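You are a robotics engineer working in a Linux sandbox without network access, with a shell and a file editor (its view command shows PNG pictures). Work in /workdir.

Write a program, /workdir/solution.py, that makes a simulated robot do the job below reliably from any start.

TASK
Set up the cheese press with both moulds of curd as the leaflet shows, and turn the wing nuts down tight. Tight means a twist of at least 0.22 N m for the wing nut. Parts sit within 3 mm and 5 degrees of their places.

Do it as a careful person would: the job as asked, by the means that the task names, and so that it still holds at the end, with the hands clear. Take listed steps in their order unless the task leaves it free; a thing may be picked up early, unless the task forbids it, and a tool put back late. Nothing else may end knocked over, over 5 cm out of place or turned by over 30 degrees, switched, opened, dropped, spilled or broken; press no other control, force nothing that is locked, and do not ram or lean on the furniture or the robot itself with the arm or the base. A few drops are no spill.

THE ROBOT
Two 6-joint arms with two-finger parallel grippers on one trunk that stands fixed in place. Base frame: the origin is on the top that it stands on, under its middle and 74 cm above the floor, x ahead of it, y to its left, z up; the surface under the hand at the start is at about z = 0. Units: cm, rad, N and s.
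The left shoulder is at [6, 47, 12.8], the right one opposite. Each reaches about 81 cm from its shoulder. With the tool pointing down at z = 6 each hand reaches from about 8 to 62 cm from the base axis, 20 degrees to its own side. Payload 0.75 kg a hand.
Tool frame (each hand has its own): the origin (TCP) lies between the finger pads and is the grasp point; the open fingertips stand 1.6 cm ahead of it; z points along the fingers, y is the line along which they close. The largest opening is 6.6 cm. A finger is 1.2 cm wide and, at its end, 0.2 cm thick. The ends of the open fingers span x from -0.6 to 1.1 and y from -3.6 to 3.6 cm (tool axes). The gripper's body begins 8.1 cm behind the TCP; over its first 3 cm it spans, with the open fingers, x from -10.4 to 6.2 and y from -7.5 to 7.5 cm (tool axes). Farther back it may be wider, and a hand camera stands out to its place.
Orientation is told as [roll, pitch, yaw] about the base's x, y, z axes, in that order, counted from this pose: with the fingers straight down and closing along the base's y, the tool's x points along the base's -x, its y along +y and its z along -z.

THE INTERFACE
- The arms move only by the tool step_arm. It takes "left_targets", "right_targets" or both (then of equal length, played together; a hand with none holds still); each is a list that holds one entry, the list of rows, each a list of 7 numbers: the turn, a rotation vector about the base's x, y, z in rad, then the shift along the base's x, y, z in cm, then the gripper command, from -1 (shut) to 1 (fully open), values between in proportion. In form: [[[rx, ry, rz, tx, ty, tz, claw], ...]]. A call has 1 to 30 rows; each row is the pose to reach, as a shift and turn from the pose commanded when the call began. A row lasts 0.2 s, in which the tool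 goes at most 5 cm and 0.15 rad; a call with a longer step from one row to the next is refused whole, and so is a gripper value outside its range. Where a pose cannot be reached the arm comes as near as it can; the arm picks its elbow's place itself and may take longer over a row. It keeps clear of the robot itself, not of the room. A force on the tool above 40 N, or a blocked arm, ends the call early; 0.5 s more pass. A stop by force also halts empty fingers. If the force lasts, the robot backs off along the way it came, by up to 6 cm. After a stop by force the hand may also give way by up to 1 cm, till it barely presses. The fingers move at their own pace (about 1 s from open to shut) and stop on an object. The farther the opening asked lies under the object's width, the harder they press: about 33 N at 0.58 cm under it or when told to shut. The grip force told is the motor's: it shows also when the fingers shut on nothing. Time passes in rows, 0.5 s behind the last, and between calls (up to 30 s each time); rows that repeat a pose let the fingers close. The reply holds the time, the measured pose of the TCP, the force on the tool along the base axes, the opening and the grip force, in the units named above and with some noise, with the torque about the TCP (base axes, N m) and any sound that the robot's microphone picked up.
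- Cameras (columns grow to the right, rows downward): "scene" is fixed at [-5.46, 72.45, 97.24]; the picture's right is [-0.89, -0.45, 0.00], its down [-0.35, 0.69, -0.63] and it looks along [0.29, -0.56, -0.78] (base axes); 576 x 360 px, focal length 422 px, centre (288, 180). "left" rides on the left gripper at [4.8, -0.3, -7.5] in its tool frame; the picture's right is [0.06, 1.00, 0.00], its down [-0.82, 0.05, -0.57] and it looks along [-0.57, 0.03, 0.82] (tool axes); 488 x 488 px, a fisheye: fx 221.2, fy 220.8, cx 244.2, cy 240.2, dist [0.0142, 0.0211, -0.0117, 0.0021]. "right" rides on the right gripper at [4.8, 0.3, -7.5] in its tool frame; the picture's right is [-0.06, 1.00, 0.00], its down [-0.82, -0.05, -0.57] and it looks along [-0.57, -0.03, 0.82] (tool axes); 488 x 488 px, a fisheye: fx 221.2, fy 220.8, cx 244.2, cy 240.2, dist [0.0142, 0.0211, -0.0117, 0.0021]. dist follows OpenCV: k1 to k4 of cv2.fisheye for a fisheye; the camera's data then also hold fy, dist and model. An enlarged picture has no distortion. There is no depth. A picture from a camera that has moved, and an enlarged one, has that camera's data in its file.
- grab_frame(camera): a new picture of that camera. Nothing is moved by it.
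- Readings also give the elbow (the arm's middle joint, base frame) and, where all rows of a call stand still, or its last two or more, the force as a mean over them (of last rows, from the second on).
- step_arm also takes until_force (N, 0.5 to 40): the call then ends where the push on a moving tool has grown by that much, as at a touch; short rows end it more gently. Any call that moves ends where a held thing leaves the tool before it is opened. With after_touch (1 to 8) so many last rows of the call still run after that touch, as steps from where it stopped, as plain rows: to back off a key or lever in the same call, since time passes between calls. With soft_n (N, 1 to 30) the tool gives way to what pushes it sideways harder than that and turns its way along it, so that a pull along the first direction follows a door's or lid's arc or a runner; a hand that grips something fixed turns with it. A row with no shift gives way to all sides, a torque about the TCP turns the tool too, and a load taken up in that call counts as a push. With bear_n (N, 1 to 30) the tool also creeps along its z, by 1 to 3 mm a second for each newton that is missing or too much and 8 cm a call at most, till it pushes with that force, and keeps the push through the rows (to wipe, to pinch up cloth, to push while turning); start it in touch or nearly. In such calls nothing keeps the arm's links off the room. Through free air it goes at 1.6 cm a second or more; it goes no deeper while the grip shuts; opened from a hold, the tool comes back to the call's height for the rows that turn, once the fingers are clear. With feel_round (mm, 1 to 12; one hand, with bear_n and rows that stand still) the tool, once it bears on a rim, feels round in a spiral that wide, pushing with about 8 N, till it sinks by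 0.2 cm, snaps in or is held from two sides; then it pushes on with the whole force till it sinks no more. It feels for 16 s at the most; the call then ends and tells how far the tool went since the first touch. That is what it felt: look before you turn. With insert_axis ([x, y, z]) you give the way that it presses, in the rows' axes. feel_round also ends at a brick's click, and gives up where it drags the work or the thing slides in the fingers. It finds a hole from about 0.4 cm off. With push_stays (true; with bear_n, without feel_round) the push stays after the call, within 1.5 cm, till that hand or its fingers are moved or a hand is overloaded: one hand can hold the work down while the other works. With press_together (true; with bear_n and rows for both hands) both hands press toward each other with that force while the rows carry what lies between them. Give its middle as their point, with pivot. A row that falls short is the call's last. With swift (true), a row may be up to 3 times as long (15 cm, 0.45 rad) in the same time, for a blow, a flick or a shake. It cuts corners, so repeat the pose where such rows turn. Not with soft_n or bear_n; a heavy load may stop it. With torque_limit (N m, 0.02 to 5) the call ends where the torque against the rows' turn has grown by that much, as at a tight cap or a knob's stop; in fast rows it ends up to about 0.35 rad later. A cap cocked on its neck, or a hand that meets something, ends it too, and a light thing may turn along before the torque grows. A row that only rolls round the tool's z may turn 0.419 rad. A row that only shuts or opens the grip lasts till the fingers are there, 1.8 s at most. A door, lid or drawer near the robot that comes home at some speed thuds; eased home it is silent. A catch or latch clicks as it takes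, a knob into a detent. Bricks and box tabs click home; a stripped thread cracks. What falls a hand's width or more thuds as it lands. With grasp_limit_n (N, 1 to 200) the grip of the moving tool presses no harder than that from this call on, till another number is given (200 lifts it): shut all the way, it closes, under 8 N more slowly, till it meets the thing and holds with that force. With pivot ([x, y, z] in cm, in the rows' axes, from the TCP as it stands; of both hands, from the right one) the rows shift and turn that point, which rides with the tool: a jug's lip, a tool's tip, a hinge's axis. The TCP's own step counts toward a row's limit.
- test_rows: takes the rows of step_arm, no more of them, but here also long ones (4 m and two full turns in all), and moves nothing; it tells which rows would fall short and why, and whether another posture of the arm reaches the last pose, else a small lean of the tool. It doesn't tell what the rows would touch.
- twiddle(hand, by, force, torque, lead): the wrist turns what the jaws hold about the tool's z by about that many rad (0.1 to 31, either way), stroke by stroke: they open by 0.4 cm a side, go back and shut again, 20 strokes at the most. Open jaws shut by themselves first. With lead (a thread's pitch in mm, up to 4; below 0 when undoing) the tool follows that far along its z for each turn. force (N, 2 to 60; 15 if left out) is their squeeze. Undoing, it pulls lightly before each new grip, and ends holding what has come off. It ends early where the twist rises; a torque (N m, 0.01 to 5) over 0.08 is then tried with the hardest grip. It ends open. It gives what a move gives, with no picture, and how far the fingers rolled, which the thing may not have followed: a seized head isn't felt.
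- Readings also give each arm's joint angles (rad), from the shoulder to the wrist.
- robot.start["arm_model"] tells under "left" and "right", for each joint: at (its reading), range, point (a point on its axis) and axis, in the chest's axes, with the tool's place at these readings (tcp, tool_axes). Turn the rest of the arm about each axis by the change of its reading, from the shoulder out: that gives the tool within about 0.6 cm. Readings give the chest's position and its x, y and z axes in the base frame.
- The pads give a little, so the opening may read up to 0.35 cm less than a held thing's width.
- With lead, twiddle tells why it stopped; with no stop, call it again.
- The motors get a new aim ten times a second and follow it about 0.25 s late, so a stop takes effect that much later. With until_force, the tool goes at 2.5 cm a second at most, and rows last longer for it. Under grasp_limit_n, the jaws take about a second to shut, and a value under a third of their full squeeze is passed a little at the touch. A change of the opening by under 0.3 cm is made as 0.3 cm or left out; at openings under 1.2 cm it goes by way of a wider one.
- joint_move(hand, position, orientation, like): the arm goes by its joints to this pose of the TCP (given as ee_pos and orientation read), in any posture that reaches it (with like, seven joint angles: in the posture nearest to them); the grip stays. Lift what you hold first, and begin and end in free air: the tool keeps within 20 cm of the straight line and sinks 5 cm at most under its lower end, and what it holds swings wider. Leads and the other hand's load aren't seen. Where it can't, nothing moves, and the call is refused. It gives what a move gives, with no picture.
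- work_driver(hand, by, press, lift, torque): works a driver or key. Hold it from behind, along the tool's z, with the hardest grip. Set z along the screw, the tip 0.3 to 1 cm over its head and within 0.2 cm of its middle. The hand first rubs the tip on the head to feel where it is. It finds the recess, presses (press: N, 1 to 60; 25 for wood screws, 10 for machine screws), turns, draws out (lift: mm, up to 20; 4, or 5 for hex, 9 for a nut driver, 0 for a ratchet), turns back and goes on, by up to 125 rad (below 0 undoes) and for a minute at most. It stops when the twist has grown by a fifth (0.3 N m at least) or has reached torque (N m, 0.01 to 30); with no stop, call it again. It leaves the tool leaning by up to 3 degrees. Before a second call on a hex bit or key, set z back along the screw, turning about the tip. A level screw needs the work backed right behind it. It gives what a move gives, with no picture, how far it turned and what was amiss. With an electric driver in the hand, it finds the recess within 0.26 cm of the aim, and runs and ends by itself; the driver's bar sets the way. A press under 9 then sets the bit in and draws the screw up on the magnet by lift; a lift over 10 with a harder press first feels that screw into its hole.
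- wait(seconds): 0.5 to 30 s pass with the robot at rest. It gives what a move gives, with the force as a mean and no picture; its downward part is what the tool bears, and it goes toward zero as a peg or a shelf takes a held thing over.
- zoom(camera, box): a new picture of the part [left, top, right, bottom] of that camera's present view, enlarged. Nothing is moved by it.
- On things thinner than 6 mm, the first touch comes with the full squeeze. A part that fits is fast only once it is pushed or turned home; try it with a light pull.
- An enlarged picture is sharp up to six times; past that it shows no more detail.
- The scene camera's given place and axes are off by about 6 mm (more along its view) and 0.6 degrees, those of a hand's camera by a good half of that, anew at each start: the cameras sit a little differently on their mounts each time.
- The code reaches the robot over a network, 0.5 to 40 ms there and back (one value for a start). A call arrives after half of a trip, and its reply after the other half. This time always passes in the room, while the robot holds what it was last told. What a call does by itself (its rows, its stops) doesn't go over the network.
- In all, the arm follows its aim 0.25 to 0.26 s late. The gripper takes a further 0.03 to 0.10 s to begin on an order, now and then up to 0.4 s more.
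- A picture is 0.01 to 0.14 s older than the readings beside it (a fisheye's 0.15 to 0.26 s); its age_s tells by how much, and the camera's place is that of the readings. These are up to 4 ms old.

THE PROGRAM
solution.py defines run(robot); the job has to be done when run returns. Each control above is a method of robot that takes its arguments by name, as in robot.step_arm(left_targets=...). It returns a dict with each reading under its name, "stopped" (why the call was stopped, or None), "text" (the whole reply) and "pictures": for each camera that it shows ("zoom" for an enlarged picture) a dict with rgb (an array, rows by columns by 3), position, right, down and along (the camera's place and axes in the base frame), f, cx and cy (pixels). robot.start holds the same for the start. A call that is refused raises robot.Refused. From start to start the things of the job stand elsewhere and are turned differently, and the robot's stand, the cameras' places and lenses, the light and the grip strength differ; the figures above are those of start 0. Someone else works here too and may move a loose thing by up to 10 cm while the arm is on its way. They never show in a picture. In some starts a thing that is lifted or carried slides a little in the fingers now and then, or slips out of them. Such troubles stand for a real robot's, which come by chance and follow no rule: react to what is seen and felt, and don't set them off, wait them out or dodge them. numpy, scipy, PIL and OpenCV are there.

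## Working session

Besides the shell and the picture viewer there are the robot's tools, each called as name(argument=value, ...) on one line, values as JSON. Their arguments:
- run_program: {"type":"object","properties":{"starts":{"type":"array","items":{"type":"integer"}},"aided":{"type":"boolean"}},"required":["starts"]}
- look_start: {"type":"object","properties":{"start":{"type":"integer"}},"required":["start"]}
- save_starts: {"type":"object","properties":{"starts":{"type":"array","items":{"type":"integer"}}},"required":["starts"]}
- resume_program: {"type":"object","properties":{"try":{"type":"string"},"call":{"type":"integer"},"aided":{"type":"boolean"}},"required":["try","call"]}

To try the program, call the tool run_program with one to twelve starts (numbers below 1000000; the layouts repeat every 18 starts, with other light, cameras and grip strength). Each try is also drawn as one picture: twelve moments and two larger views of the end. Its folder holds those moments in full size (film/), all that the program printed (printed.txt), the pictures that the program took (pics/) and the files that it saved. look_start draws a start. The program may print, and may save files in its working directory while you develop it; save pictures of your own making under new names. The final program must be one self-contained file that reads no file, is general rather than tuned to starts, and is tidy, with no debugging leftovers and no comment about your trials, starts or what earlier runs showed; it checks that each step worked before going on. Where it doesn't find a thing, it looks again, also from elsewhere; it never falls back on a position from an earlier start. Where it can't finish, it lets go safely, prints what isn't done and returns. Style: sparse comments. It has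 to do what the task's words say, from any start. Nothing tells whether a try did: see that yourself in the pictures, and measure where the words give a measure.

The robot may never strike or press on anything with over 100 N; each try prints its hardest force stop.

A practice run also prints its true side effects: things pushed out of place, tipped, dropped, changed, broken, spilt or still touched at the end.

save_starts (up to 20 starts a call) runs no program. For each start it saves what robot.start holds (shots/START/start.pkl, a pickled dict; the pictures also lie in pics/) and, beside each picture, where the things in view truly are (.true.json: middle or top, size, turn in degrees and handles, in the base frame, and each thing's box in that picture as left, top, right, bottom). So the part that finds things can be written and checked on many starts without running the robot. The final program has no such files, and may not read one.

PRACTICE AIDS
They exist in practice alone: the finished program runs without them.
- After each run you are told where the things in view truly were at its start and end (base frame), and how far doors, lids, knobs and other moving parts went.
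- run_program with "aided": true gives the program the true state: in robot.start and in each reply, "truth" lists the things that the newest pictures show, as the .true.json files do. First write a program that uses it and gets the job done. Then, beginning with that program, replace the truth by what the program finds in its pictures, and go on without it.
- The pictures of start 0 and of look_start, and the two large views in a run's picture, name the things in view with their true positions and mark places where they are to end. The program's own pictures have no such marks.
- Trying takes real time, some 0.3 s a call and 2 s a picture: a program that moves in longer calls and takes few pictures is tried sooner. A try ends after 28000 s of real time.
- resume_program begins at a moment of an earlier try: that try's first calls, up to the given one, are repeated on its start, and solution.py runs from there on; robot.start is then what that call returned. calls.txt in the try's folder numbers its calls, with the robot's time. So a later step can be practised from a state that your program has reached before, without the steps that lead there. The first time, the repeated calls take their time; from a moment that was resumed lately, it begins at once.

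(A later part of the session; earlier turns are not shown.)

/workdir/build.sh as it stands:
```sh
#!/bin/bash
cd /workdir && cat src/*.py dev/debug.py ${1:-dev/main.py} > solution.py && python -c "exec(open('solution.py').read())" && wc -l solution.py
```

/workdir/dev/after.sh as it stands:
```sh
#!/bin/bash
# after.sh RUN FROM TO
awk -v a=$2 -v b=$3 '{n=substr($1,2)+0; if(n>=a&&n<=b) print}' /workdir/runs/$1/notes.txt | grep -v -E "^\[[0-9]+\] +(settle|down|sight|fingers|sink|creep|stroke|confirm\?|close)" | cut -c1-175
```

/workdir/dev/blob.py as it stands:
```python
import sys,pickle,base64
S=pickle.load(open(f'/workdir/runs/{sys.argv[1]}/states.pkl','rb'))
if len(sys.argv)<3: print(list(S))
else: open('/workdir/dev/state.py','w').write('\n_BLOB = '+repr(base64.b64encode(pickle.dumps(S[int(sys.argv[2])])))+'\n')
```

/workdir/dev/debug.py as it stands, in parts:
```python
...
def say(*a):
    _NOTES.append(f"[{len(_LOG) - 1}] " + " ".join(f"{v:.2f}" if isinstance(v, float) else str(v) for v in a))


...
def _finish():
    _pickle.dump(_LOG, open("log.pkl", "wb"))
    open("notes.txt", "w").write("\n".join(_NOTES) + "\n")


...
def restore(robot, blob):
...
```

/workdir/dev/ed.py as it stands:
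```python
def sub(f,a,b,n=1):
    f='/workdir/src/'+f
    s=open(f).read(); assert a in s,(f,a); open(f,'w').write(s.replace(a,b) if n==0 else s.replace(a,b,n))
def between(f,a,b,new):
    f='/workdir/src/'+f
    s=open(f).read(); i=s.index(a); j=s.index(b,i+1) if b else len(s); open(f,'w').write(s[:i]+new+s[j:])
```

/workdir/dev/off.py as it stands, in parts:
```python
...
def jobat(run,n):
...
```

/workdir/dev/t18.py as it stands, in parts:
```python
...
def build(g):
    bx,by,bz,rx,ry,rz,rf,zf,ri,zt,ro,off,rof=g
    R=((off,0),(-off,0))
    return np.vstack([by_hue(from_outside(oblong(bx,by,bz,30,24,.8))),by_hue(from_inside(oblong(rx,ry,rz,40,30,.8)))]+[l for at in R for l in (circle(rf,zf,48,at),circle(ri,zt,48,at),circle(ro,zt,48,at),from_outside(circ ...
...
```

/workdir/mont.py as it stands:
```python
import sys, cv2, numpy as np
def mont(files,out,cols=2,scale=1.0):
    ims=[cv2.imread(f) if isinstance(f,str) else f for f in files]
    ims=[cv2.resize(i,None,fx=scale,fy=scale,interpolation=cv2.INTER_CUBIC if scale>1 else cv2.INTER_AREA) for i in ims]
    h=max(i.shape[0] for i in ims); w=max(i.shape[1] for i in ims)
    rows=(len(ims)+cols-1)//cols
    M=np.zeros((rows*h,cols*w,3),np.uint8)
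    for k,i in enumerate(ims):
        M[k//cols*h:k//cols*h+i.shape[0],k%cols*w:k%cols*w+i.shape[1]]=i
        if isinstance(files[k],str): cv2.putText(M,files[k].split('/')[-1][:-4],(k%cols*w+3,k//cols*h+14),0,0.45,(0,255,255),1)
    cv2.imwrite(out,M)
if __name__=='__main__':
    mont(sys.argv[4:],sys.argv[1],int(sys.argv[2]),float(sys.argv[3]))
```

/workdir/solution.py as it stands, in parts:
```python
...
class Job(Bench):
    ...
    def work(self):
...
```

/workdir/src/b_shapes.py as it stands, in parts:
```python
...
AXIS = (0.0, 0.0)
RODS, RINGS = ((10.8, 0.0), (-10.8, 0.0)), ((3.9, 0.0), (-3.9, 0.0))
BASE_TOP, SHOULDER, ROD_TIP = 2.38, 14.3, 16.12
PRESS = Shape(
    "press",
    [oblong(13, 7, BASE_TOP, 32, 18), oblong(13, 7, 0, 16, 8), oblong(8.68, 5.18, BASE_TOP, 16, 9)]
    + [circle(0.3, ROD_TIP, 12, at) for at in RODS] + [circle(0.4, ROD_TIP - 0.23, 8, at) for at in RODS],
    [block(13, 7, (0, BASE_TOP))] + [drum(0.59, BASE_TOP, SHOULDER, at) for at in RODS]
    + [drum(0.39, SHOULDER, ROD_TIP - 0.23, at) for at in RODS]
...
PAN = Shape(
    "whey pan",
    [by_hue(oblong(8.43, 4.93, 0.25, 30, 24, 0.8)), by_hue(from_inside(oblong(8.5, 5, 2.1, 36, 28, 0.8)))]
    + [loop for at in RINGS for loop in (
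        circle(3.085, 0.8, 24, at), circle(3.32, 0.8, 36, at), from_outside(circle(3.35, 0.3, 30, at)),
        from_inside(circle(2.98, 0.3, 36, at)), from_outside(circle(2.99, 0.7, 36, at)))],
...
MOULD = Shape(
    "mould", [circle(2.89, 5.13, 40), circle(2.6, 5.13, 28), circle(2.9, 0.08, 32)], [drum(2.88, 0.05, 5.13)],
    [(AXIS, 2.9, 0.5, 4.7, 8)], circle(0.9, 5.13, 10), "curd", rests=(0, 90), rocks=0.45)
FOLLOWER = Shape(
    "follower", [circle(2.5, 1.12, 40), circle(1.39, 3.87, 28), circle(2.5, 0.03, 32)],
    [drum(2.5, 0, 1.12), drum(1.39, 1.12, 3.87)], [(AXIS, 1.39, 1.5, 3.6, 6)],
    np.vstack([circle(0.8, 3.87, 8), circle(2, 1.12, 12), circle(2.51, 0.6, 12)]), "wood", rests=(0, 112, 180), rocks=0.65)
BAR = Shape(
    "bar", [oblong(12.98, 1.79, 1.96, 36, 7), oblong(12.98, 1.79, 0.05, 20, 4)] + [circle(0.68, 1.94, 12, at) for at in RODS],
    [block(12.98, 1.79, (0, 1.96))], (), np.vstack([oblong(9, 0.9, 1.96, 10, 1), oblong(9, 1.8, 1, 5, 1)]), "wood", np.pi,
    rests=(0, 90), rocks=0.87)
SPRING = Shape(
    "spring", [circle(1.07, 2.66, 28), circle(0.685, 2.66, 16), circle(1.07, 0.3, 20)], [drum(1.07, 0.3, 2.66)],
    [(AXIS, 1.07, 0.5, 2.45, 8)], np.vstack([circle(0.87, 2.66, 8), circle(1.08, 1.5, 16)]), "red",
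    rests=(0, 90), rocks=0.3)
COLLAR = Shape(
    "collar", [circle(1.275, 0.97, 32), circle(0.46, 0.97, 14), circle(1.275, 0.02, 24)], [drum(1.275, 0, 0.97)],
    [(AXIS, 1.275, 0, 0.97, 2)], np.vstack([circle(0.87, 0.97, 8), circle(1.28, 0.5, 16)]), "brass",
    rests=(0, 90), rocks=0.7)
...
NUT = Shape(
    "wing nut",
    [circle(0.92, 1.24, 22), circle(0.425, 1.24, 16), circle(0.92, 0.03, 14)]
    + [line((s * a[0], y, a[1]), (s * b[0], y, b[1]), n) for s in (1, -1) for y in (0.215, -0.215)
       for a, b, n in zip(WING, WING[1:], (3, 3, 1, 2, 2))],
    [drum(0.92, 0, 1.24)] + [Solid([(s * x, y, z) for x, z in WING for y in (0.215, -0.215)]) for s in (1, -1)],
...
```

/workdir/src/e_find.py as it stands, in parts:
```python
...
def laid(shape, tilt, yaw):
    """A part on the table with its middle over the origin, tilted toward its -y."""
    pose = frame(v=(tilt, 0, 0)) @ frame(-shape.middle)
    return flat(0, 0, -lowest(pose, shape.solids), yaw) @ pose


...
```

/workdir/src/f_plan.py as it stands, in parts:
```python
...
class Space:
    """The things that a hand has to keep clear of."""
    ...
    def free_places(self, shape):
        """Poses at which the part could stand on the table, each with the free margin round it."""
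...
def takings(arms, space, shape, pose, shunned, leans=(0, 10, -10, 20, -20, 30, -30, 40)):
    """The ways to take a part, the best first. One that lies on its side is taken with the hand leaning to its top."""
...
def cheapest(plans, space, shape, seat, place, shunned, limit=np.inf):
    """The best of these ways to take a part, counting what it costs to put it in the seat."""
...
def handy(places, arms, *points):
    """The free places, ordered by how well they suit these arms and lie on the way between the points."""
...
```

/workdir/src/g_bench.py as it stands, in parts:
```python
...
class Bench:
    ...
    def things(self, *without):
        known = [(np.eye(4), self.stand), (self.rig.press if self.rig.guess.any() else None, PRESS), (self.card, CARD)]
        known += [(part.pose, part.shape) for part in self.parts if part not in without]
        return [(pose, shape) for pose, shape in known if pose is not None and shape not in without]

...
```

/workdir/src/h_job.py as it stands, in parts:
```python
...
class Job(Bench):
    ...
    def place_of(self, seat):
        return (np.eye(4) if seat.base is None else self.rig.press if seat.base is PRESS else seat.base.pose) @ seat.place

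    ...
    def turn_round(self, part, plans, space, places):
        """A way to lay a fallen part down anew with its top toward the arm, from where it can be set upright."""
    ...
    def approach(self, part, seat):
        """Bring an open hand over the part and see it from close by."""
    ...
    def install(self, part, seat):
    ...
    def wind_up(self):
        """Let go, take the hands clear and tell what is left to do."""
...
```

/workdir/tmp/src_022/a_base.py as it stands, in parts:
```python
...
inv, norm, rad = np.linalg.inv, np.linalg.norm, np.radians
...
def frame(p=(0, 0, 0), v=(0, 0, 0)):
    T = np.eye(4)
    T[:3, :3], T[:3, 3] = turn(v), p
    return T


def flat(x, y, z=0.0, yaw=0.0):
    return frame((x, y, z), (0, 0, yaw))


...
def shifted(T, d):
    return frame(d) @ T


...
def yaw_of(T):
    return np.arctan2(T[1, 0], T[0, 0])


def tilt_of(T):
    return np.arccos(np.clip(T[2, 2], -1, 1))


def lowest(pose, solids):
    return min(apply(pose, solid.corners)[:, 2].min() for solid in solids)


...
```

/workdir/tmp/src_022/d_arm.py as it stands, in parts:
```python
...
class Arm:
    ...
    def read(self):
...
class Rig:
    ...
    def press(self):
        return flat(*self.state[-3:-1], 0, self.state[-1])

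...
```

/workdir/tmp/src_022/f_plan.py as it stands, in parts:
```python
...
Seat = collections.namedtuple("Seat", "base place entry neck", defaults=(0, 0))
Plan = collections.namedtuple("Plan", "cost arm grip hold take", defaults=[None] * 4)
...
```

```bash
cd /workdir && kill -- -$(cat /tmp/bash_jobs.1000/82c71b94ebfd/pid) 2>/dev/null; cat > dev/t25.py <<'EOF'
exec(open('/workdir/dev/off.py').read())
import time
def lying(shape,tilt,x,y,yaw):
    pose=frame(v=(rad(tilt),0,0))@frame(-shape.middle); return flat(x,y,-lowest(pose,shape.solids),yaw)@pose
job=jobat('023_start146',805); part=[p for p in job.parts if p.shape is NUT and not p.found][0]
for a in job.arms: a.load=None
print([(p.shape.name,None if p.pose is None else p.pose[:3,3]) for p in job.parts], job.rig.press[:3,3], np.degrees(yaw_of(job.rig.press)))
part.pose=lying(NUT,120,42,-12,rad(198))
space=Space(job.things(part))
plans=takings(job.arms,space,NUT,part.pose,[])
for p in plans: print(p.arm.side,p.cost,p.grip,180-np.degrees(tilt_of(p.take)),180-np.degrees(tilt_of(p.hold)))
places=list(space.free_places(NUT))
for arm in {p.arm for p in plans}:
    for place in handy(places,[arm],part.pose[:3,3])[:12]:
        x,y,_=arm.chain.shoulder-place[:3,3]
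        for tilt in NUT.rests[1:]:
            L=shifted(laid(NUT,tilt,np.arctan2(x,-y)),place[:3,3])
            ok=[round(180-np.degrees(tilt_of(p.take))) for p in takings([arm],space,NUT,L,[])]
            print(place[:2,3],np.degrees(tilt),ok,cheapest(plans,space,NUT,Seat(None,L),L,[]).cost)
EOF
timeout 300 python dev/t25.py
```

```text
[('whey pan', array([30.7 ,  0.13,  1.8 ])), ('bar', array([30.84, -0.17,  9.2 ])), ('follower', array([30.75,  4.03,  5.2 ])), ('follower', array([30.63, -3.89,  5.2 ])), ('mould', array([30.69,  4.03,  2.2 ])), ('mould', array([30.69, -3.78,  2.2 ])), ('spring', array([ 30.82, -10.82,  11.2 ])), ('spring', array([30.77, 10.68, 11.2 ])), ('collar', array([ 30.78, -10.84,  14.3 ])), ('collar', array([30.84, 10.74, 14.3 ])), ('wing nut', array([ 30.86, -10.74,  16.14])), ('wing nut', array([15.6 , -3.99,  0.  ]))] [30.79 -0.06  0.  ] -89.99772057559838
right 8.626858589854871 Grip(tip=0.8, width=4.32, spare=1.4, force=30, y=0, yaw=1.5707963267948966) 0.0 120.0
[ 42. -21.] 90.0 [0, 15, 25, 35, 42, 48, 54] inf
[ 42. -21.] 119.99999999999999 [0, 15, 25, 35, 42, 48, 54] inf
[ 42. -21.] 90.0 [0, 15, 25, 35, 42, 48, 54] inf
[ 42. -21.] 119.99999999999999 [0, 15, 25, 35, 42, 48, 54] inf
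[ 42. -24.] 90.0 [0, 15, 25, 35, 42, 48, 54] inf
[ 42. -24.] 119.99999999999999 [0, 15, 25, 35, 42, 48, 54] inf
[ 42. -24.] 90.0 [0, 15, 25, 35, 42, 48, 54] inf
[ 42. -24.] 119.99999999999999 [0, 15, 25, 35, 42, 48, 54] inf
[ 45. -24.] 90.0 [0, 15, 25, 35, 42, 48, 54] inf
[ 45. -24.] 119.99999999999999 [0, 15, 25, 35, 42, 48, 54] inf
[ 45. -24.] 90.0 [0, 15, 25, 35, 42, 48, 54] inf
[ 45. -24.] 119.99999999999999 [0, 15, 25, 35, 42, 48, 54] inf
[ 39. -24.] 90.0 [0, 15, 25, 35, 42, 48, 54] inf
[ 39. -24.] 119.99999999999999 [0, 15, 25, 35, 42, 48, 54] inf
[ 39. -24.] 90.0 [0, 15, 25, 35, 42, 48, 54] inf
[ 39. -24.] 119.99999999999999 [0, 15, 25, 35, 42, 48, 54] inf
[ 45. -27.] 90.0 [0, 15, 25, 35, 42, 48, 54] inf
[ 45. -27.] 119.99999999999999 [0, 15, 25, 35, 42, 48, 54] inf
[ 45. -27.] 90.0 [0, 15, 25, 35, 42, 48, 54] inf
[ 45. -27.] 119.99999999999999 [0, 15, 25, 35, 42, 48, 54] inf
[ 42. -27.] 90.0 [0, 15, 25, 35, 42, 48, 54] inf
[ 42. -27.] 119.99999999999999 [0, 15, 25, 35, 42, 48, 54] inf
[ 42. -27.] 90.0 [0, 15, 25, 35, 42, 48, 54] inf
[ 42. -27.] 119.99999999999999 [0, 15, 25, 35, 42, 48, 54] inf
```

```bash
cd /workdir && python - <<'EOF'
exec(open('/workdir/dev/ed.py').read())
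between('h_job.py','    def turn_round(','    def approach(','''    def turn_round(self, part, plans, space, places):
        """A way to lay a fallen part down anew, turned so that it can be set upright from there."""
        shape, best, stop = part.shape, Plan(np.inf), None
        tilt = min(shape.rests[1:], key=lambda rest: abs(rest - tilt_of(part.pose)), default=0)
        for arm in {p.arm for p in plans}:
            own, spots = [p for p in plans if p.arm is arm], handy(places, [arm], part.pose[:3, 3])
            for place, swing in itertools.product(spots[:24:3], (0, 0.8, -0.8, 1.6, -1.6)):
                x, y, _ = arm.chain.shoulder - place[:3, 3]
                seat = Seat(None, shifted(laid(shape, tilt, np.arctan2(x, -y) + swing), place[:3, 3]))
                there = cheapest(own, space, shape, seat, seat.place, self.shunned, best.cost)
                if there.arm and any(tilt_of(p.take) < rad(135) for p in takings([arm], space, shape, seat.place, [])):
                    best, stop = there, seat
        return best, stop

''')
EOF
sed -i 's/^for run,n,shape,tilts in .*/for run,n,shape,tilts in (("023_start146",805,NUT,(90,120,120)),):/' dev/t24.py; (timeout 500 python dev/t24.py 1 > tmp/a.txt &  timeout 500 python dev/t24.py 2 > tmp/b.txt; wait); cat tmp/a.txt tmp/b.txt
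```

```text
wing nut 90 [ 24. -30.] 342 right 11.4 w 4.32 take tilt 25 lean 65 left 29 relay 3.3
wing nut 90 [24. 27.] 52 left 9.8 w 4.32 take tilt 25 lean 65 left 29 relay 2.9
wing nut 90 [ 42. -15.] 112 right 11.6 w 4.32 take tilt 25 lean 65 left 29 relay 3.5
wing nut 90 [45.  0.] 152 left 11.8 w 4.32 take tilt 25 lean 65 left 29 relay 2.2
wing nut 90 [15.  9.] 147 left 10.0 w 4.32 take tilt 25 lean 65 left 29 relay 5.4
wing nut 120 [ 42. -12.] 198 right 9.6 w 4.32 take tilt 0 lean 120 left 0 LAY 4.7
wing nut 120 [ 9. 24.] 271 left 16.3 w 4.32 take tilt 48 lean 72 left 29 relay 5.1
wing nut 120 [  9. -15.] 194 right 0.7 w 4.32 take tilt 0 lean 120 left 0 LAY 9.5
wing nut 120 [ 42. -18.] 284 right 0.7 w 4.32 take tilt 0 lean 120 left 0 LAY 4.6
wing nut 120 [ 18. -21.] 109 right 0.6 w 4.32 take tilt 0 lean 120 left 0 LAY 4.6
wing nut 120 [ 12. -21.] 48 right 17.5 w 4.32 take tilt 42 lean 78 left 29 relay 5.0
wing nut 120 [21. 24.] 145 left 16.6 w 4.32 take tilt 48 lean 72 left 29 relay 5.2
wing nut 120 [ 45. -30.] 94 right 16.8 w 4.32 take tilt 42 lean 78 left 29 relay 4.9
wing nut 120 [12. 33.] 270 NONE 0 0.0
wing nut 120 [9. 6.] 175 left 15.8 w 4.32 take tilt 48 lean 72 left 29 relay 5.0
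wing nut 90 [42. -6.] 107 right 1.3 w 4.32 take tilt 0 lean 90 left 0 LAY 4.4
wing nut 90 [15.  3.] 293 left 14.6 w 4.32 take tilt 15 lean 75 left 29 relay 9.4
wing nut 90 [21. 24.] 216 left 9.4 w 4.32 take tilt 25 lean 65 left 29 relay 2.6
wing nut 90 [ 9. 27.] 262 left 10.5 w 4.32 take tilt 25 lean 65 left 29 relay 3.2
wing nut 90 [45. 30.] 20 left 9.8 w 4.32 take tilt 25 lean 65 left 29 relay 2.8
wing nut 120 [12. 21.] 99 left 16.1 w 4.32 take tilt 42 lean 78 left 29 relay 5.0
wing nut 120 [12. 30.] 202 left 0.5 w 4.32 take tilt 0 lean 120 left 0 LAY 4.6
wing nut 120 [ 33. -18.] 54 right 17.3 w 4.32 take tilt 42 lean 78 left 29 relay 5.0
wing nut 120 [ 39. -27.] 241 right 18.1 w 4.32 take tilt 42 lean 78 left 29 relay 5.0
wing nut 120 [ 21. -21.] 152 right 5.6 w 4.32 take tilt 0 lean 120 left 0 LAY 4.5
wing nut 120 [ 15. -27.] 348 right 0.3 w 4.32 take tilt 0 lean 120 left 0 LAY 4.2
wing nut 120 [ 33. -33.] 246 right 18.0 w 4.32 take tilt 42 lean 78 left 29 relay 4.8
wing nut 120 [18. 12.] 67 left 0.7 w 4.32 take tilt 0 lean 120 left 0 LAY 5.0
wing nut 120 [18. 18.] 124 left 16.5 w 4.32 take tilt 48 lean 72 left 29 relay 5.2
wing nut 120 [ 30. -33.] 321 right 19.1 w 4.32 take tilt 48 lean 72 left 29 relay 4.5
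```

```bash
cd /workdir && cat > dev/main_resume.py <<'EOF'


def run(robot):
    job = restore(robot, _BLOB)
    try:
        by = lambda s: [p for p in job.parts if p.shape is s]
        pan, = by(PAN)
        todo = [(MOULD, [Seat(pan, flat(*at, 0.4), 0.4) for at in RINGS]), (FOLLOWER, [Seat(m, flat(0, 0, 3), 2.2) for m in by(MOULD)])]
        todo += [(shape, [Seat(PRESS, flat(*at, z), ROD_TIP - z, SHOULDER - z) for at in places])
                 for shape, places, z in ((BAR, [AXIS], 9.2), (SPRING, RODS, 11.2), (COLLAR, RODS, 14.3), (NUT, RODS, 15.3))]
        for shape, seats in todo:
            lost = [p for p in by(shape) if not p.seated and not p.found]
            if lost:
                free = [s for s in seats if not any(p.seated and norm(p.pose[:2, 3] - job.place_of(s)[:2, 3]) < 2 for p in by(shape))]
                job.install(lost[0], min(free, key=lambda s: norm(lost[0].pose[:2, 3] - job.place_of(s)[:2, 3])))
                break
    except Trouble as t:
        print("TROUBLE", t)
        say("TROUBLE", t)
    finally:
        try:
            job.wind_up()
        finally:
            _finish()
EOF
cat > resume.sh <<'EOF'
#!/bin/bash
cd /workdir && python dev/blob.py $1 $2 && cat dev/state.py ${3:-dev/main_resume.py} > tmp/m.py && ./build.sh tmp/m.py
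EOF
chmod +x resume.sh; ./resume.sh 023_start146 805; python dev/blob.py 023_start146; ./dev/after.sh 023_start146 780 806
```

```text
2035 solution.py
[95, 113, 157, 212, 275, 310, 347, 377, 396, 437, 456, 520, 566, 595, 660, 677, 787, 805, 889, 908, 941, 945, 965, 1008, 1026, 1054, 1077, 1093, 1105, 1125, 1133]
[787] plan wing nut right 6.93 1.84 lean 10.00 10.00 relay [15.  0.] [ 14.47 -35.87   1.89]
[792] confirm wing nut [ 14.36 -36.28   1.28] 90.37 1.14 0.68 0.77 true [13.4, -36.3, 1.3] y-89 t0
[798] take [ 0.07 -0.06  0.01]
[801] hold wing nut 1.74 0.77 64 [ 0.48 -1.69 -2.12] [-0.04 -0.01 -0.21]
[803] DROP wing nut [15.61 -4.17  2.56] [  4.11 -15.19   2.56]
[805] trouble dropped
```

resume_program(try="023_start146", call=805, aided=true)

```text
start 146: the program ran to its end; ended at 1619 s after 185 calls; force stops 0; side effects: none; picture: runs/024_start146/film.png
truly, at the start (base frame, cm): whey pan middle [17.1, 27.6, 1.2], turned -116.0 degrees; press bar middle [39.3, -34.5, 1.0], turned -99.0 degrees; cheese mould middle [44.0, 10.8, 2.6], turned -103.0 degrees; follower middle [45.3, 38.1, 2.0], turned -64.0 degrees; press spring middle [19.0, -12.1, 1.5], turned -76.0 degrees; spring collar middle [20.8, -26.8, 0.5], turned -108.0 degrees; cheese mould middle [45.0, 27.4, 2.6], turned -101.0 degrees; follower middle [36.6, 43.3, 2.0], turned -69.0 degrees; press spring middle [25.9, -17.1, 1.5], turned -70.0 degrees; spring collar middle [26.8, -28.3, 0.5], turned -64.0 degrees; wing nut middle [13.4, -36.3, 1.3], turned -89.0 degrees; wing nut middle [31.0, -39.9, 1.3], turned -69.0 degrees; leaflet middle [62.4, 16.9, 13.3], turned -93.0 degrees; water jug middle [68.0, -50.0, 10.5], turned -75.0 degrees
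truly, at the end (base frame, cm): whey pan middle [29.9, 0.0, 3.0], turned -90.0 degrees; press bar middle [30.0, 0.0, 10.2], turned -90.0 degrees; cheese mould middle [29.8, -3.8, 4.8], turned -177.0 degrees; follower middle [30.0, 4.0, 7.2], turned -84.0 degrees; press spring middle [29.9, 10.7, 12.7], turned -106.0 degrees; spring collar middle [30.0, 10.9, 14.8], turned 179.0 degrees; cheese mould middle [29.9, 4.0, 4.8], turned -42.0 degrees; follower middle [29.8, -3.8, 7.2], turned -145.0 degrees; press spring middle [30.0, -10.8, 12.7], turned 98.0 degrees; spring collar middle [30.0, -10.7, 14.8], turned -17.0 degrees; wing nut middle [30.0, 10.8, 16.5], turned 157.0 degrees; wing nut middle [30.0, -10.8, 16.5], turned 107.0 degrees
The press is set up and both wing nuts are tight.
```

```bash
cd /workdir && ./dev/after.sh 024_start146 0 200; ./resume.sh 023_start144 371
```

```text
[4] confirm wing nut [17.64 -4.47  1.26] 39.52 0.51 0.28 true [17.7, -4.9, 0.8] y-118 t119
[4] lead [18.62 -5.11  0.8 ] 120.00 1.43
[5] sized wing nut [18.49 -4.91  0.81] 62.42 119.55 0.75 0.00 0.91 true [17.7, -4.9, 0.8] y-118 t119
[5] plan wing nut right 1.04 4.32 lean 119.55 0.00 relay [ 12.2  -13.96] [18.69 -5.01  1.78]
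[9] sized wing nut [18.65 -4.9   0.81] 62.40 119.78 0.61 0.00 0.72 true [17.7, -4.9, 0.8] y-118 t119
[15] take [-0.08  0.04 -0.03]
[18] hold wing nut 4.29 0.64 70 [ 2.85 -0.85  1.31] [ 0.01 -0.01 -0.06]
[20] hold wing nut 4.29 0.67 74 [-4.75  4.37 -3.22] [-0.06  0.01 -0.02]
[22] hold wing nut 4.29 0.68 74 [-0.27 -0.67  0.14] [ 0.   -0.    0.01]
[25] entry 0 [ 0.2  -0.19  0.14] [-0.11 -0.35  0.18] [-0.8 -1.4  9.7]
[32] lead [ 12.02 -15.54   0.8 ] 120.00 1.37
[33] sized wing nut [ 11.86 -15.31   0.83] -12.87 119.85 0.71 0.00 0.91 true [11.1, -15.3, 0.8] y167 t119
[33] plan wing nut right 17.03 4.32 lean 71.85 48.00 relay [12. -9.] [ 11.64 -16.33   1.86]
[39] sized wing nut [ 12.61 -15.64   0.83] -14.16 117.01 0.66 0.00 0.78 true [11.1, -15.3, 0.8] y167 t119
[46] take [-0.04  0.1  -0.13]
[49] trouble the wing nut slipped out of the fingers
[55] lead [ 15.59 -14.     0.92] 90.00 1.34
[56] sized wing nut [ 15.52 -13.92   0.92] 22.44 89.91 0.77 0.00 0.91 true [14.8, -13.9, 0.9] y-157 t90
[56] plan wing nut right 11.32 4.32 lean 64.91 25.00 relay [12.  6.] [ 15.8  -14.6    1.73]
[60] sized wing nut [ 15.6  -13.8    0.96] 22.33 88.04 0.73 0.00 0.97 true [14.8, -13.9, 0.9] y-157 t90
[65] take [ 0.03 -0.03 -0.16]
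[68] hold wing nut 4.29 0.72 50 [-0.14  3.42 -0.64] [ 0.   -0.01 -0.01]
[74] hold wing nut 4.29 0.76 48 [1.82 1.32 1.56] [ 0.04  0.04 -0.07]
[77] entry 0 [0.34 0.23 0.36] [ 0.   -0.07 -0.03] [ 1.1 -0.6  4.5]
[91] confirm wing nut [11.97  6.01  1.1 ] 92.88 0.67 0.79 true [11.2, 6.1, 1.3] y93 t0
[91] plan wing nut left 1.52 4.32 lean 0.00 0.00  [11.97  6.01  2.34]
[95] confirm wing nut [11.96  6.06  1.33] 93.62 0.66 0.70 true [11.2, 6.1, 1.3] y93 t0
[100] take [ 0.05  0.14 -0.28]
[103] hold wing nut 4.29 0.73 78 [ 0.29 -0.12  0.05] [ 0.03 -0.04 -0.07]
[106] hold wing nut 4.29 0.75 78 [-0.36  0.54 -0.12] [ 0.   -0.    0.01]
[107] seat press 0.91 81 [-0.09  0.05  0.08]
[116] first -2.80 [0.15 0.   0.69] [ 0.9 -0.9  7.4] [-0.09  0.07  0.06]  [30.0, 10.8, 17.2] -116 0 [30.0, -10.8, 16.5] 107 0
[119] pull -0.01 [  3.4  -5.6 -11.4] 4.26 [30.0, 10.8, 17.2] -116 0 [30.0, -10.8, 16.5] 107 0
[145] wings 0.76 [30.71 10.78 15.82] -19.08
2035 solution.py
```

resume_program(try="023_start144", call=371, aided=true)

```text
start 144: the program ran to its end; ended at 605 s after 84 calls; force stops 0; side effects: none; picture: runs/025_start144/film.png
truly, at the start (base frame, cm): whey pan middle [8.5, 16.8, 1.2], turned -119.0 degrees; press bar middle [39.6, -27.9, 1.0], turned -117.0 degrees; cheese mould middle [40.9, 9.5, 2.6], turned -82.0 degrees; follower middle [32.0, 40.7, 2.0], turned -88.0 degrees; press spring middle [15.0, -23.0, 1.5], turned -104.0 degrees; spring collar middle [7.4, -18.5, 0.5], turned -107.0 degrees; cheese mould middle [26.7, 29.3, 2.6], turned -77.0 degrees; follower middle [21.6, 46.3, 2.0], turned -92.0 degrees; press spring middle [24.3, -23.1, 1.5], turned -100.0 degrees; spring collar middle [25.7, -32.0, 0.5], turned -130.0 degrees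; wing nut middle [14.4, -35.8, 1.3], turned -85.0 degrees; wing nut middle [20.9, -42.4, 1.3], turned -88.0 degrees; leaflet middle [50.7, 38.3, 13.3], turned -96.0 degrees; water jug middle [63.0, -50.0, 10.5], turned -75.0 degrees
truly, at the end (base frame, cm): whey pan middle [24.9, 0.1, 3.0], turned -90.0 degrees; press bar middle [25.0, -0.1, 10.2], turned -90.0 degrees; cheese mould middle [24.9, -3.7, 4.8], turned -45.0 degrees; follower middle [24.8, -3.7, 7.2], turned -119.0 degrees; press spring middle [15.0, -23.0, 1.5], turned -104.0 degrees; spring collar middle [7.4, -18.5, 0.5], turned -107.0 degrees; cheese mould middle [24.9, 4.1, 4.8], turned -3.0 degrees; follower middle [24.8, 4.1, 7.2], turned -137.0 degrees; press spring middle [25.0, -10.7, 12.7], turned 86.0 degrees; spring collar middle [25.7, -32.0, 0.5], turned -130.0 degrees; wing nut middle [14.4, -35.8, 1.3], turned -85.0 degrees; wing nut middle [20.9, -42.4, 1.3], turned -88.0 degrees; leaflet middle [50.7, 38.3, 13.3], turned -96.0 degrees
Not in place: 1 x spring, 2 x collar, 2 x wing nut
```

```bash
cd /workdir; ./dev/after.sh 025_start144 0 200; ./resume.sh 023_start145 362
```

```text
[4] placed spring 0.21 61 [ 1.5   0.72 -0.  ] [-0.01  0.12  0.02] true [20.5, -17.8, 1.1] y38 t90
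[7] placed spring 0.14 58 [0.24 0.04 0.  ] [0.08 0.02 0.04] true [20.5, -17.8, 1.1] y38 t90
[10] placed spring 0.25 59 [0.41 0.26 0.  ] [0.11 0.01 0.08] true [20.5, -17.8, 1.1] y38 t90
[12] lead [ 20.94 -17.17   1.07] 90.00 1.23
[13] sized spring [ 21.   -17.4    1.07] 33.45 90.13 0.67 0.00 0.83 true [20.5, -17.8, 1.1] y38 t90
[13] plan spring right 12.70 2.15 lean 55.13 35.00 relay [ 33. -27.] [ 21.56 -18.25   2.17]
[18] sized spring [ 21.02 -17.39   1.07] 38.31 89.91 0.86 0.00 0.95 true [20.5, -17.8, 1.1] y38 t90
[23] take [-0.16 -0.03 -0.07]
[26] hold spring 2.15 0.78 65 [-0.15  4.84 -0.22] [ 0.24 -0.04 -0.12]
[29] hold spring 2.15 0.88 58 [-0.05 -1.24 -0.06] [ 0.01 -0.01 -0.15]
[32] entry 0 [-0.24 -0.11  0.11] [ 0.07 -0.01  0.25] [ 0.9  1.4 10.8]
[41] confirm spring [ 32.98 -26.91   1.3 ] 0.00 0.85 0.94 true [32.4, -27.3, 1.5] y28 t180
[41] plan spring right 1.33 2.15 lean 0.00 0.00  [ 33.2  -26.79   2.83]
[45] confirm spring [ 35.48 -34.55   1.34] 135.00 0.77 0.83 true [34.7, -34.8, 1.5] y23 t180
[45] trouble the spring is not where it was
[45] plan spring right 1.33 2.15 lean 0.00 0.00  [ 35.74 -34.57   2.87]
[48] confirm spring [ 35.46 -34.46   1.33] 135.00 0.83 0.90 true [34.7, -34.8, 1.5] y23 t180
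[53] take [-0.08  0.05 -0.02]
[56] hold spring 2.15 0.74 63 [ 0.18 -2.75 -0.02] [-0.24  0.01  0.1 ]
[59] hold spring 2.15 0.78 65 [ 0.27 -0.84 -0.01] [ 0.01 -0.04 -0.06]
[60] seat press 0.77 94 [ 0.02 -0.05  0.02]
[72] entry 4.92 [-0.03 -0.55  0.12] [-0.04 -0.15  4.81] [-0.1  0.3  1.3]
[83] placed spring 1.00 58 [1.16 0.6  0.  ] [-0.01  0.09  0.06] true [25.0, -10.7, 12.7] y86 t180
2035 solution.py
```

resume_program(try="023_start145", call=362, aided=true)

```text
start 145: the program ran to its end; ended at 573 s after 82 calls; force stops 0; side effects: none; picture: runs/026_start145/film.png
truly, at the start (base frame, cm): whey pan middle [21.5, 34.7, 1.2], turned -99.0 degrees; press bar middle [49.8, -10.4, 1.0], turned -114.0 degrees; cheese mould middle [36.6, 30.7, 2.6], turned -59.0 degrees; follower middle [35.8, 48.9, 2.0], turned -103.0 degrees; press spring middle [19.6, -5.5, 1.5], turned -84.0 degrees; spring collar middle [15.6, -14.9, 0.5], turned -77.0 degrees; cheese mould middle [39.7, 40.3, 2.6], turned -62.0 degrees; follower middle [23.6, 49.1, 2.0], turned -98.0 degrees; press spring middle [17.8, 0.7, 1.5], turned -89.0 degrees; spring collar middle [24.7, -18.8, 0.5], turned -103.0 degrees; wing nut middle [14.1, -29.2, 1.3], turned -72.0 degrees; wing nut middle [17.8, -22.3, 1.3], turned -71.0 degrees; leaflet middle [55.8, 48.0, 13.3], turned -92.0 degrees
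truly, at the end (base frame, cm): whey pan middle [30.1, 10.1, 3.0], turned 90.0 degrees; press bar middle [30.0, 10.0, 10.2], turned -90.0 degrees; cheese mould middle [30.0, 14.0, 4.8], turned 13.0 degrees; follower middle [30.1, 6.3, 7.2], turned -141.0 degrees; press spring middle [19.6, -5.5, 1.5], turned -84.0 degrees; spring collar middle [15.6, -14.9, 0.5], turned -77.0 degrees; cheese mould middle [30.1, 6.2, 4.8], turned -31.0 degrees; follower middle [30.0, 14.0, 7.2], turned -52.0 degrees; press spring middle [17.8, 0.7, 1.5], turned -89.0 degrees; spring collar middle [24.7, -18.8, 0.5], turned -103.0 degrees; wing nut middle [14.1, -29.2, 1.3], turned -72.0 degrees; wing nut middle [17.8, -22.3, 1.3], turned -71.0 degrees; leaflet middle [55.8, 48.0, 13.3], turned -92.0 degrees
Not in place: 2 x spring, 2 x collar, 2 x wing nut
```

```bash
cd /workdir; ./dev/after.sh 026_start145 0 200; ./resume.sh 023_start147 368
```

```text
[5] lead [15.    7.98  1.79] 90.00 1.39
[6] sized bar [15.09  6.48  1.83] 93.67 89.89 0.80 0.00 0.79 true [15.0, 6.1, 1.8] y-87 t90
[6] plan bar left 27.48 2.00 lean 90.00 0.19 relay [12. 21.] [15.11  6.23  2.89]
[10] sized bar [15.22  5.88  1.87] 93.74 89.33 0.77 0.08 0.80 true [15.0, 6.1, 1.8] y-87 t90
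[16] take [-0.    0.12 -0.35]
[21] hold bar 1.95 0.86 43 [ 0.16 -0.81  0.08] [-0.01 -0.04 -0.03]
[26] hold bar 1.95 0.81 43 [0.19 0.21 0.31] [ 0.02  0.01 -0.07]
[30] entry 0 [ 0.01 -0.19  0.06] [ 0.09  0.15 -0.06] [-0.2 -0.2  2.4]
[38] confirm bar [11.41 21.46  0.77] 113.93 0.90 0.90 true [11.5, 21.1, 1.0] y-67 t0
[38] plan bar left 0.93 3.60 lean 0.00 0.00  [11.51 21.23  1.96]
[41] confirm bar [11.53 21.5   0.81] 114.08 0.90 0.90 true [11.5, 21.1, 1.0] y-67 t0
[46] take [0.04 0.02 0.02]
[49] hold bar 3.55 0.87 73 [-0.   -0.79  0.01] [-0.02 -0.03 -0.17]
[53] hold bar 3.55 0.85 71 [-0.08  0.23  0.15] [ 0.    0.01 -0.05]
[54] seat press 0.91 66 [-0.02 -0.   -0.04]
[66] entry 6.92 [-0.02  0.2  -0.23] [-0.    0.11  6.81] [-0.7  1.1 -0.2]
[81] placed bar 0.79 90 [-0.63 -0.36  0.26] [ 0.03 -0.01 -0.17] true [30.0, 10.0, 10.2] y-90 t0
2035 solution.py
```

resume_program(try="023_start147", call=368, aided=true)

```text
start 147: the program ran to its end; ended at 718 s after 99 calls; force stops 0; side effects: none; picture: runs/027_start147/film.png
truly, at the start (base frame, cm): whey pan middle [12.7, 18.2, 1.2], turned -124.0 degrees; press bar middle [36.9, -30.2, 1.0], turned -118.0 degrees; cheese mould middle [34.8, 18.0, 2.6], turned -89.0 degrees; follower middle [26.0, 32.6, 2.0], turned -93.0 degrees; press spring middle [18.6, -24.4, 1.5], turned -95.0 degrees; spring collar middle [19.1, -28.9, 0.5], turned -81.0 degrees; cheese mould middle [26.7, 22.1, 2.6], turned -107.0 degrees; follower middle [34.7, 31.5, 2.0], turned -54.0 degrees; press spring middle [23.5, -22.1, 1.5], turned -70.0 degrees; spring collar middle [23.7, -29.6, 0.5], turned -83.0 degrees; wing nut middle [4.9, -32.8, 1.3], turned -60.0 degrees; wing nut middle [20.6, -41.7, 1.3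], turned -66.0 degrees; leaflet middle [54.8, 31.1, 13.3], turned -94.0 degrees; water jug middle [63.0, -50.0, 10.5], turned -75.0 degrees
truly, at the end (base frame, cm): whey pan middle [24.9, 0.1, 3.0], turned -90.0 degrees; press bar middle [36.9, -30.2, 1.0], turned -118.0 degrees; cheese mould middle [24.8, -3.9, 4.8], turned -44.0 degrees; follower middle [27.8, 0.6, 4.9], turned 159.0 degrees; press spring middle [18.6, -24.4, 1.5], turned -95.0 degrees; spring collar middle [19.1, -28.9, 0.5], turned -81.0 degrees; cheese mould middle [24.8, 4.0, 4.8], turned -17.0 degrees; follower middle [24.8, 4.0, 7.2], turned -83.0 degrees; press spring middle [23.5, -22.1, 1.5], turned -70.0 degrees; spring collar middle [23.7, -29.6, 0.5], turned -83.0 degrees; wing nut middle [4.9, -32.8, 1.3], turned -60.0 degrees; wing nut middle [20.6, -41.7, 1.3], turned -66.0 degrees; leaflet middle [54.8, 31.1, 13.3], turned -94.0 degrees; water jug middle [63.0, -50.0, 10.5], turned -75.0 degrees
TROUBLE the follower could not be put in its place
Not in place: 1 x bar, 1 x follower, 2 x spring, 2 x collar, 2 x wing nut
```

```bash
cd /workdir; ./dev/after.sh 027_start147 0 200 | head -40
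```

```text
[7] lead [28.24  0.42  9.23] 0.00 0.98
[8] sized follower [27.54  0.56  5.16] 148.67 81.06 0.73 0.08 0.90 true [27.8, 0.6, 4.9] y159 t81
[8] trouble no hand can bring the follower to its place
[10] lead [28.08  0.41  5.83] 0.00 0.96
[11] sized follower [27.53  0.39  4.35] 146.72 108.00 0.61 0.08 0.91 true [27.8, 0.6, 4.9] y159 t81
[13] lead [28.08  0.41  5.83] 0.00 0.99
[14] sized follower [27.26  0.55  5.64] 150.49 84.24 0.70 0.08 0.93 true [27.8, 0.6, 4.9] y159 t81
[14] trouble no hand can bring the follower to its place
[16] lead [27.78  0.4   5.83] 0.00 1.00
[17] sized follower [27.49  0.59  5.35] 147.48 81.34 0.80 0.08 0.93 true [27.8, 0.6, 4.9] y159 t81
[17] trouble no hand can bring the follower to its place
[19] lead [28.03  0.44  5.83] 0.00 0.94
[20] sized follower [27.55  0.36  4.18] 140.85 108.76 0.63 0.08 0.92 true [27.8, 0.6, 4.9] y159 t81
[22] lead [28.03  0.44  5.83] 0.00 1.02
[23] sized follower [28.04 -0.27  2.19] 29.86 121.98 0.50 0.08 0.88 true [27.8, 0.6, 4.9] y159 t81
[25] lead [28.03  0.44  5.83] 180.00 1.14
[26] sized follower [27.44 -0.19  4.96] 6.33 149.50 0.61 0.08 0.86 true [27.8, 0.6, 4.9] y159 t81
[26] lead [28.23 -0.16  9.31] 112.00 0.94
[27] sized follower [27.54  0.58  5.22] 151.12 81.24 0.73 0.08 0.88 true [27.8, 0.6, 4.9] y159 t81
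[27] trouble no hand can bring the follower to its place
[29] lead [28.08  0.42  5.83] 0.00 0.94
[30] sized follower [27.54  0.4   4.48] 146.39 107.91 0.61 0.08 0.92 true [27.8, 0.6, 4.9] y159 t81
[32] lead [28.08  0.42  5.83] 0.00 1.00
[33] sized follower [27.56  0.42  5.85] 29.06 10.01 0.52 0.08 0.87 true [27.8, 0.6, 4.9] y159 t81
[35] lead [28.08  0.42  5.83] 180.00 1.12
[36] sized follower [27.43 -0.08  5.66] 4.00 152.81 0.62 0.08 0.84 true [27.8, 0.6, 4.9] y159 t81
[36] lead [27.88  0.82  9.31] 112.00 0.95
[37] sized follower [27.53  0.59  5.15] 150.99 81.12 0.73 0.08 0.89 true [27.8, 0.6, 4.9] y159 t81
[37] trouble no hand can bring the follower to its place
[39] lead [28.08  0.43  5.83] 0.00 0.94
[40] sized follower [27.55  0.37  4.23] 148.69 109.11 0.62 0.08 0.92 true [27.8, 0.6, 4.9] y159 t81
[42] lead [28.08  0.43  5.83] 0.00 1.00
[43] sized follower [28.38 -0.43  2.22] 31.09 123.88 0.51 0.08 0.88 true [27.8, 0.6, 4.9] y159 t81
[45] lead [28.08  0.43  5.83] 180.00 1.15
[46] sized follower [27.47 -0.07  5.7 ] 4.90 152.55 0.61 0.08 0.85 true [27.8, 0.6, 4.9] y159 t81
[46] lead [28.28 -0.17  9.31] 112.00 0.93
[47] sized follower [27.55  0.57  5.19] 150.46 81.12 0.72 0.08 0.89 true [27.8, 0.6, 4.9] y159 t81
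[47] trouble no hand can bring the follower to its place
[49] lead [28.1   0.41  5.83] 0.00 0.93
[50] sized follower [27.54  0.35  4.22] 148.41 108.99 0.61 0.08 0.91 true [27.8, 0.6, 4.9] y159 t81
```

View /workdir/runs/027_start147/film.png

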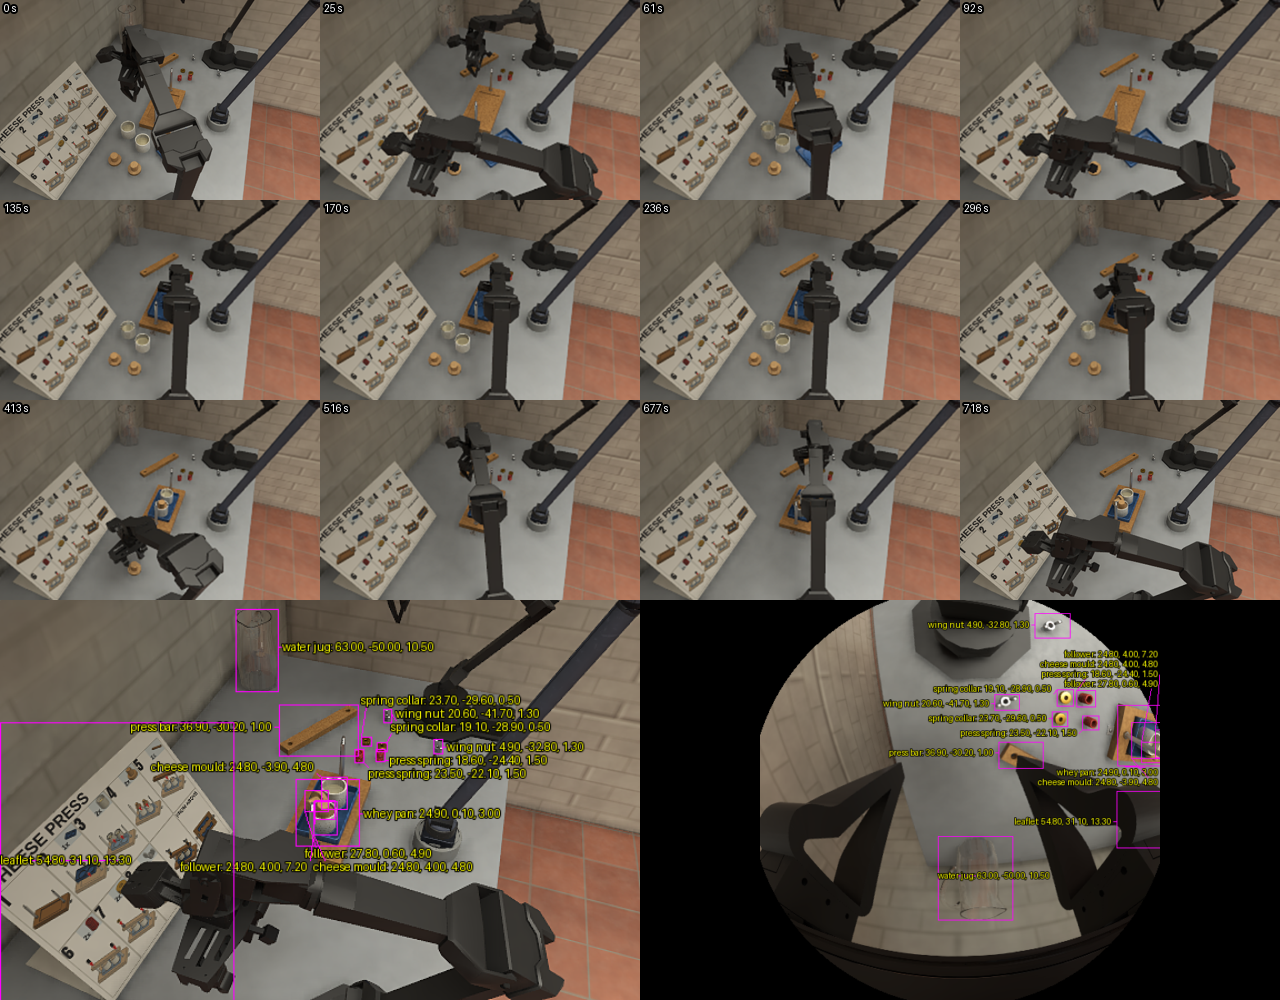

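```bash
cd /workdir && cat > dev/main_final.py <<'EOF'


def run(robot):
    job = Job(robot)
    try:
        job.work()
    except Trouble as trouble:
        print(f"Cannot go on: {trouble}.")
    finally:
        job.wind_up()
EOF
cat > final.sh <<'EOF'
#!/bin/bash
cd /workdir && cat src/*.py dev/main_final.py | grep -v '#D$' > solution.py && python -c "exec(open('solution.py').read())" && wc -l solution.py && grep -n -E "\b(say|snap|keep|nuts|truly)\(" solution.py; python -m pyflakes solution.py 2>/dev/null; true
EOF
chmod +x final.sh; ./final.sh; rm -rf tmp/src_028; cp -r src tmp/src_028
```

```text
1882 solution.py
```

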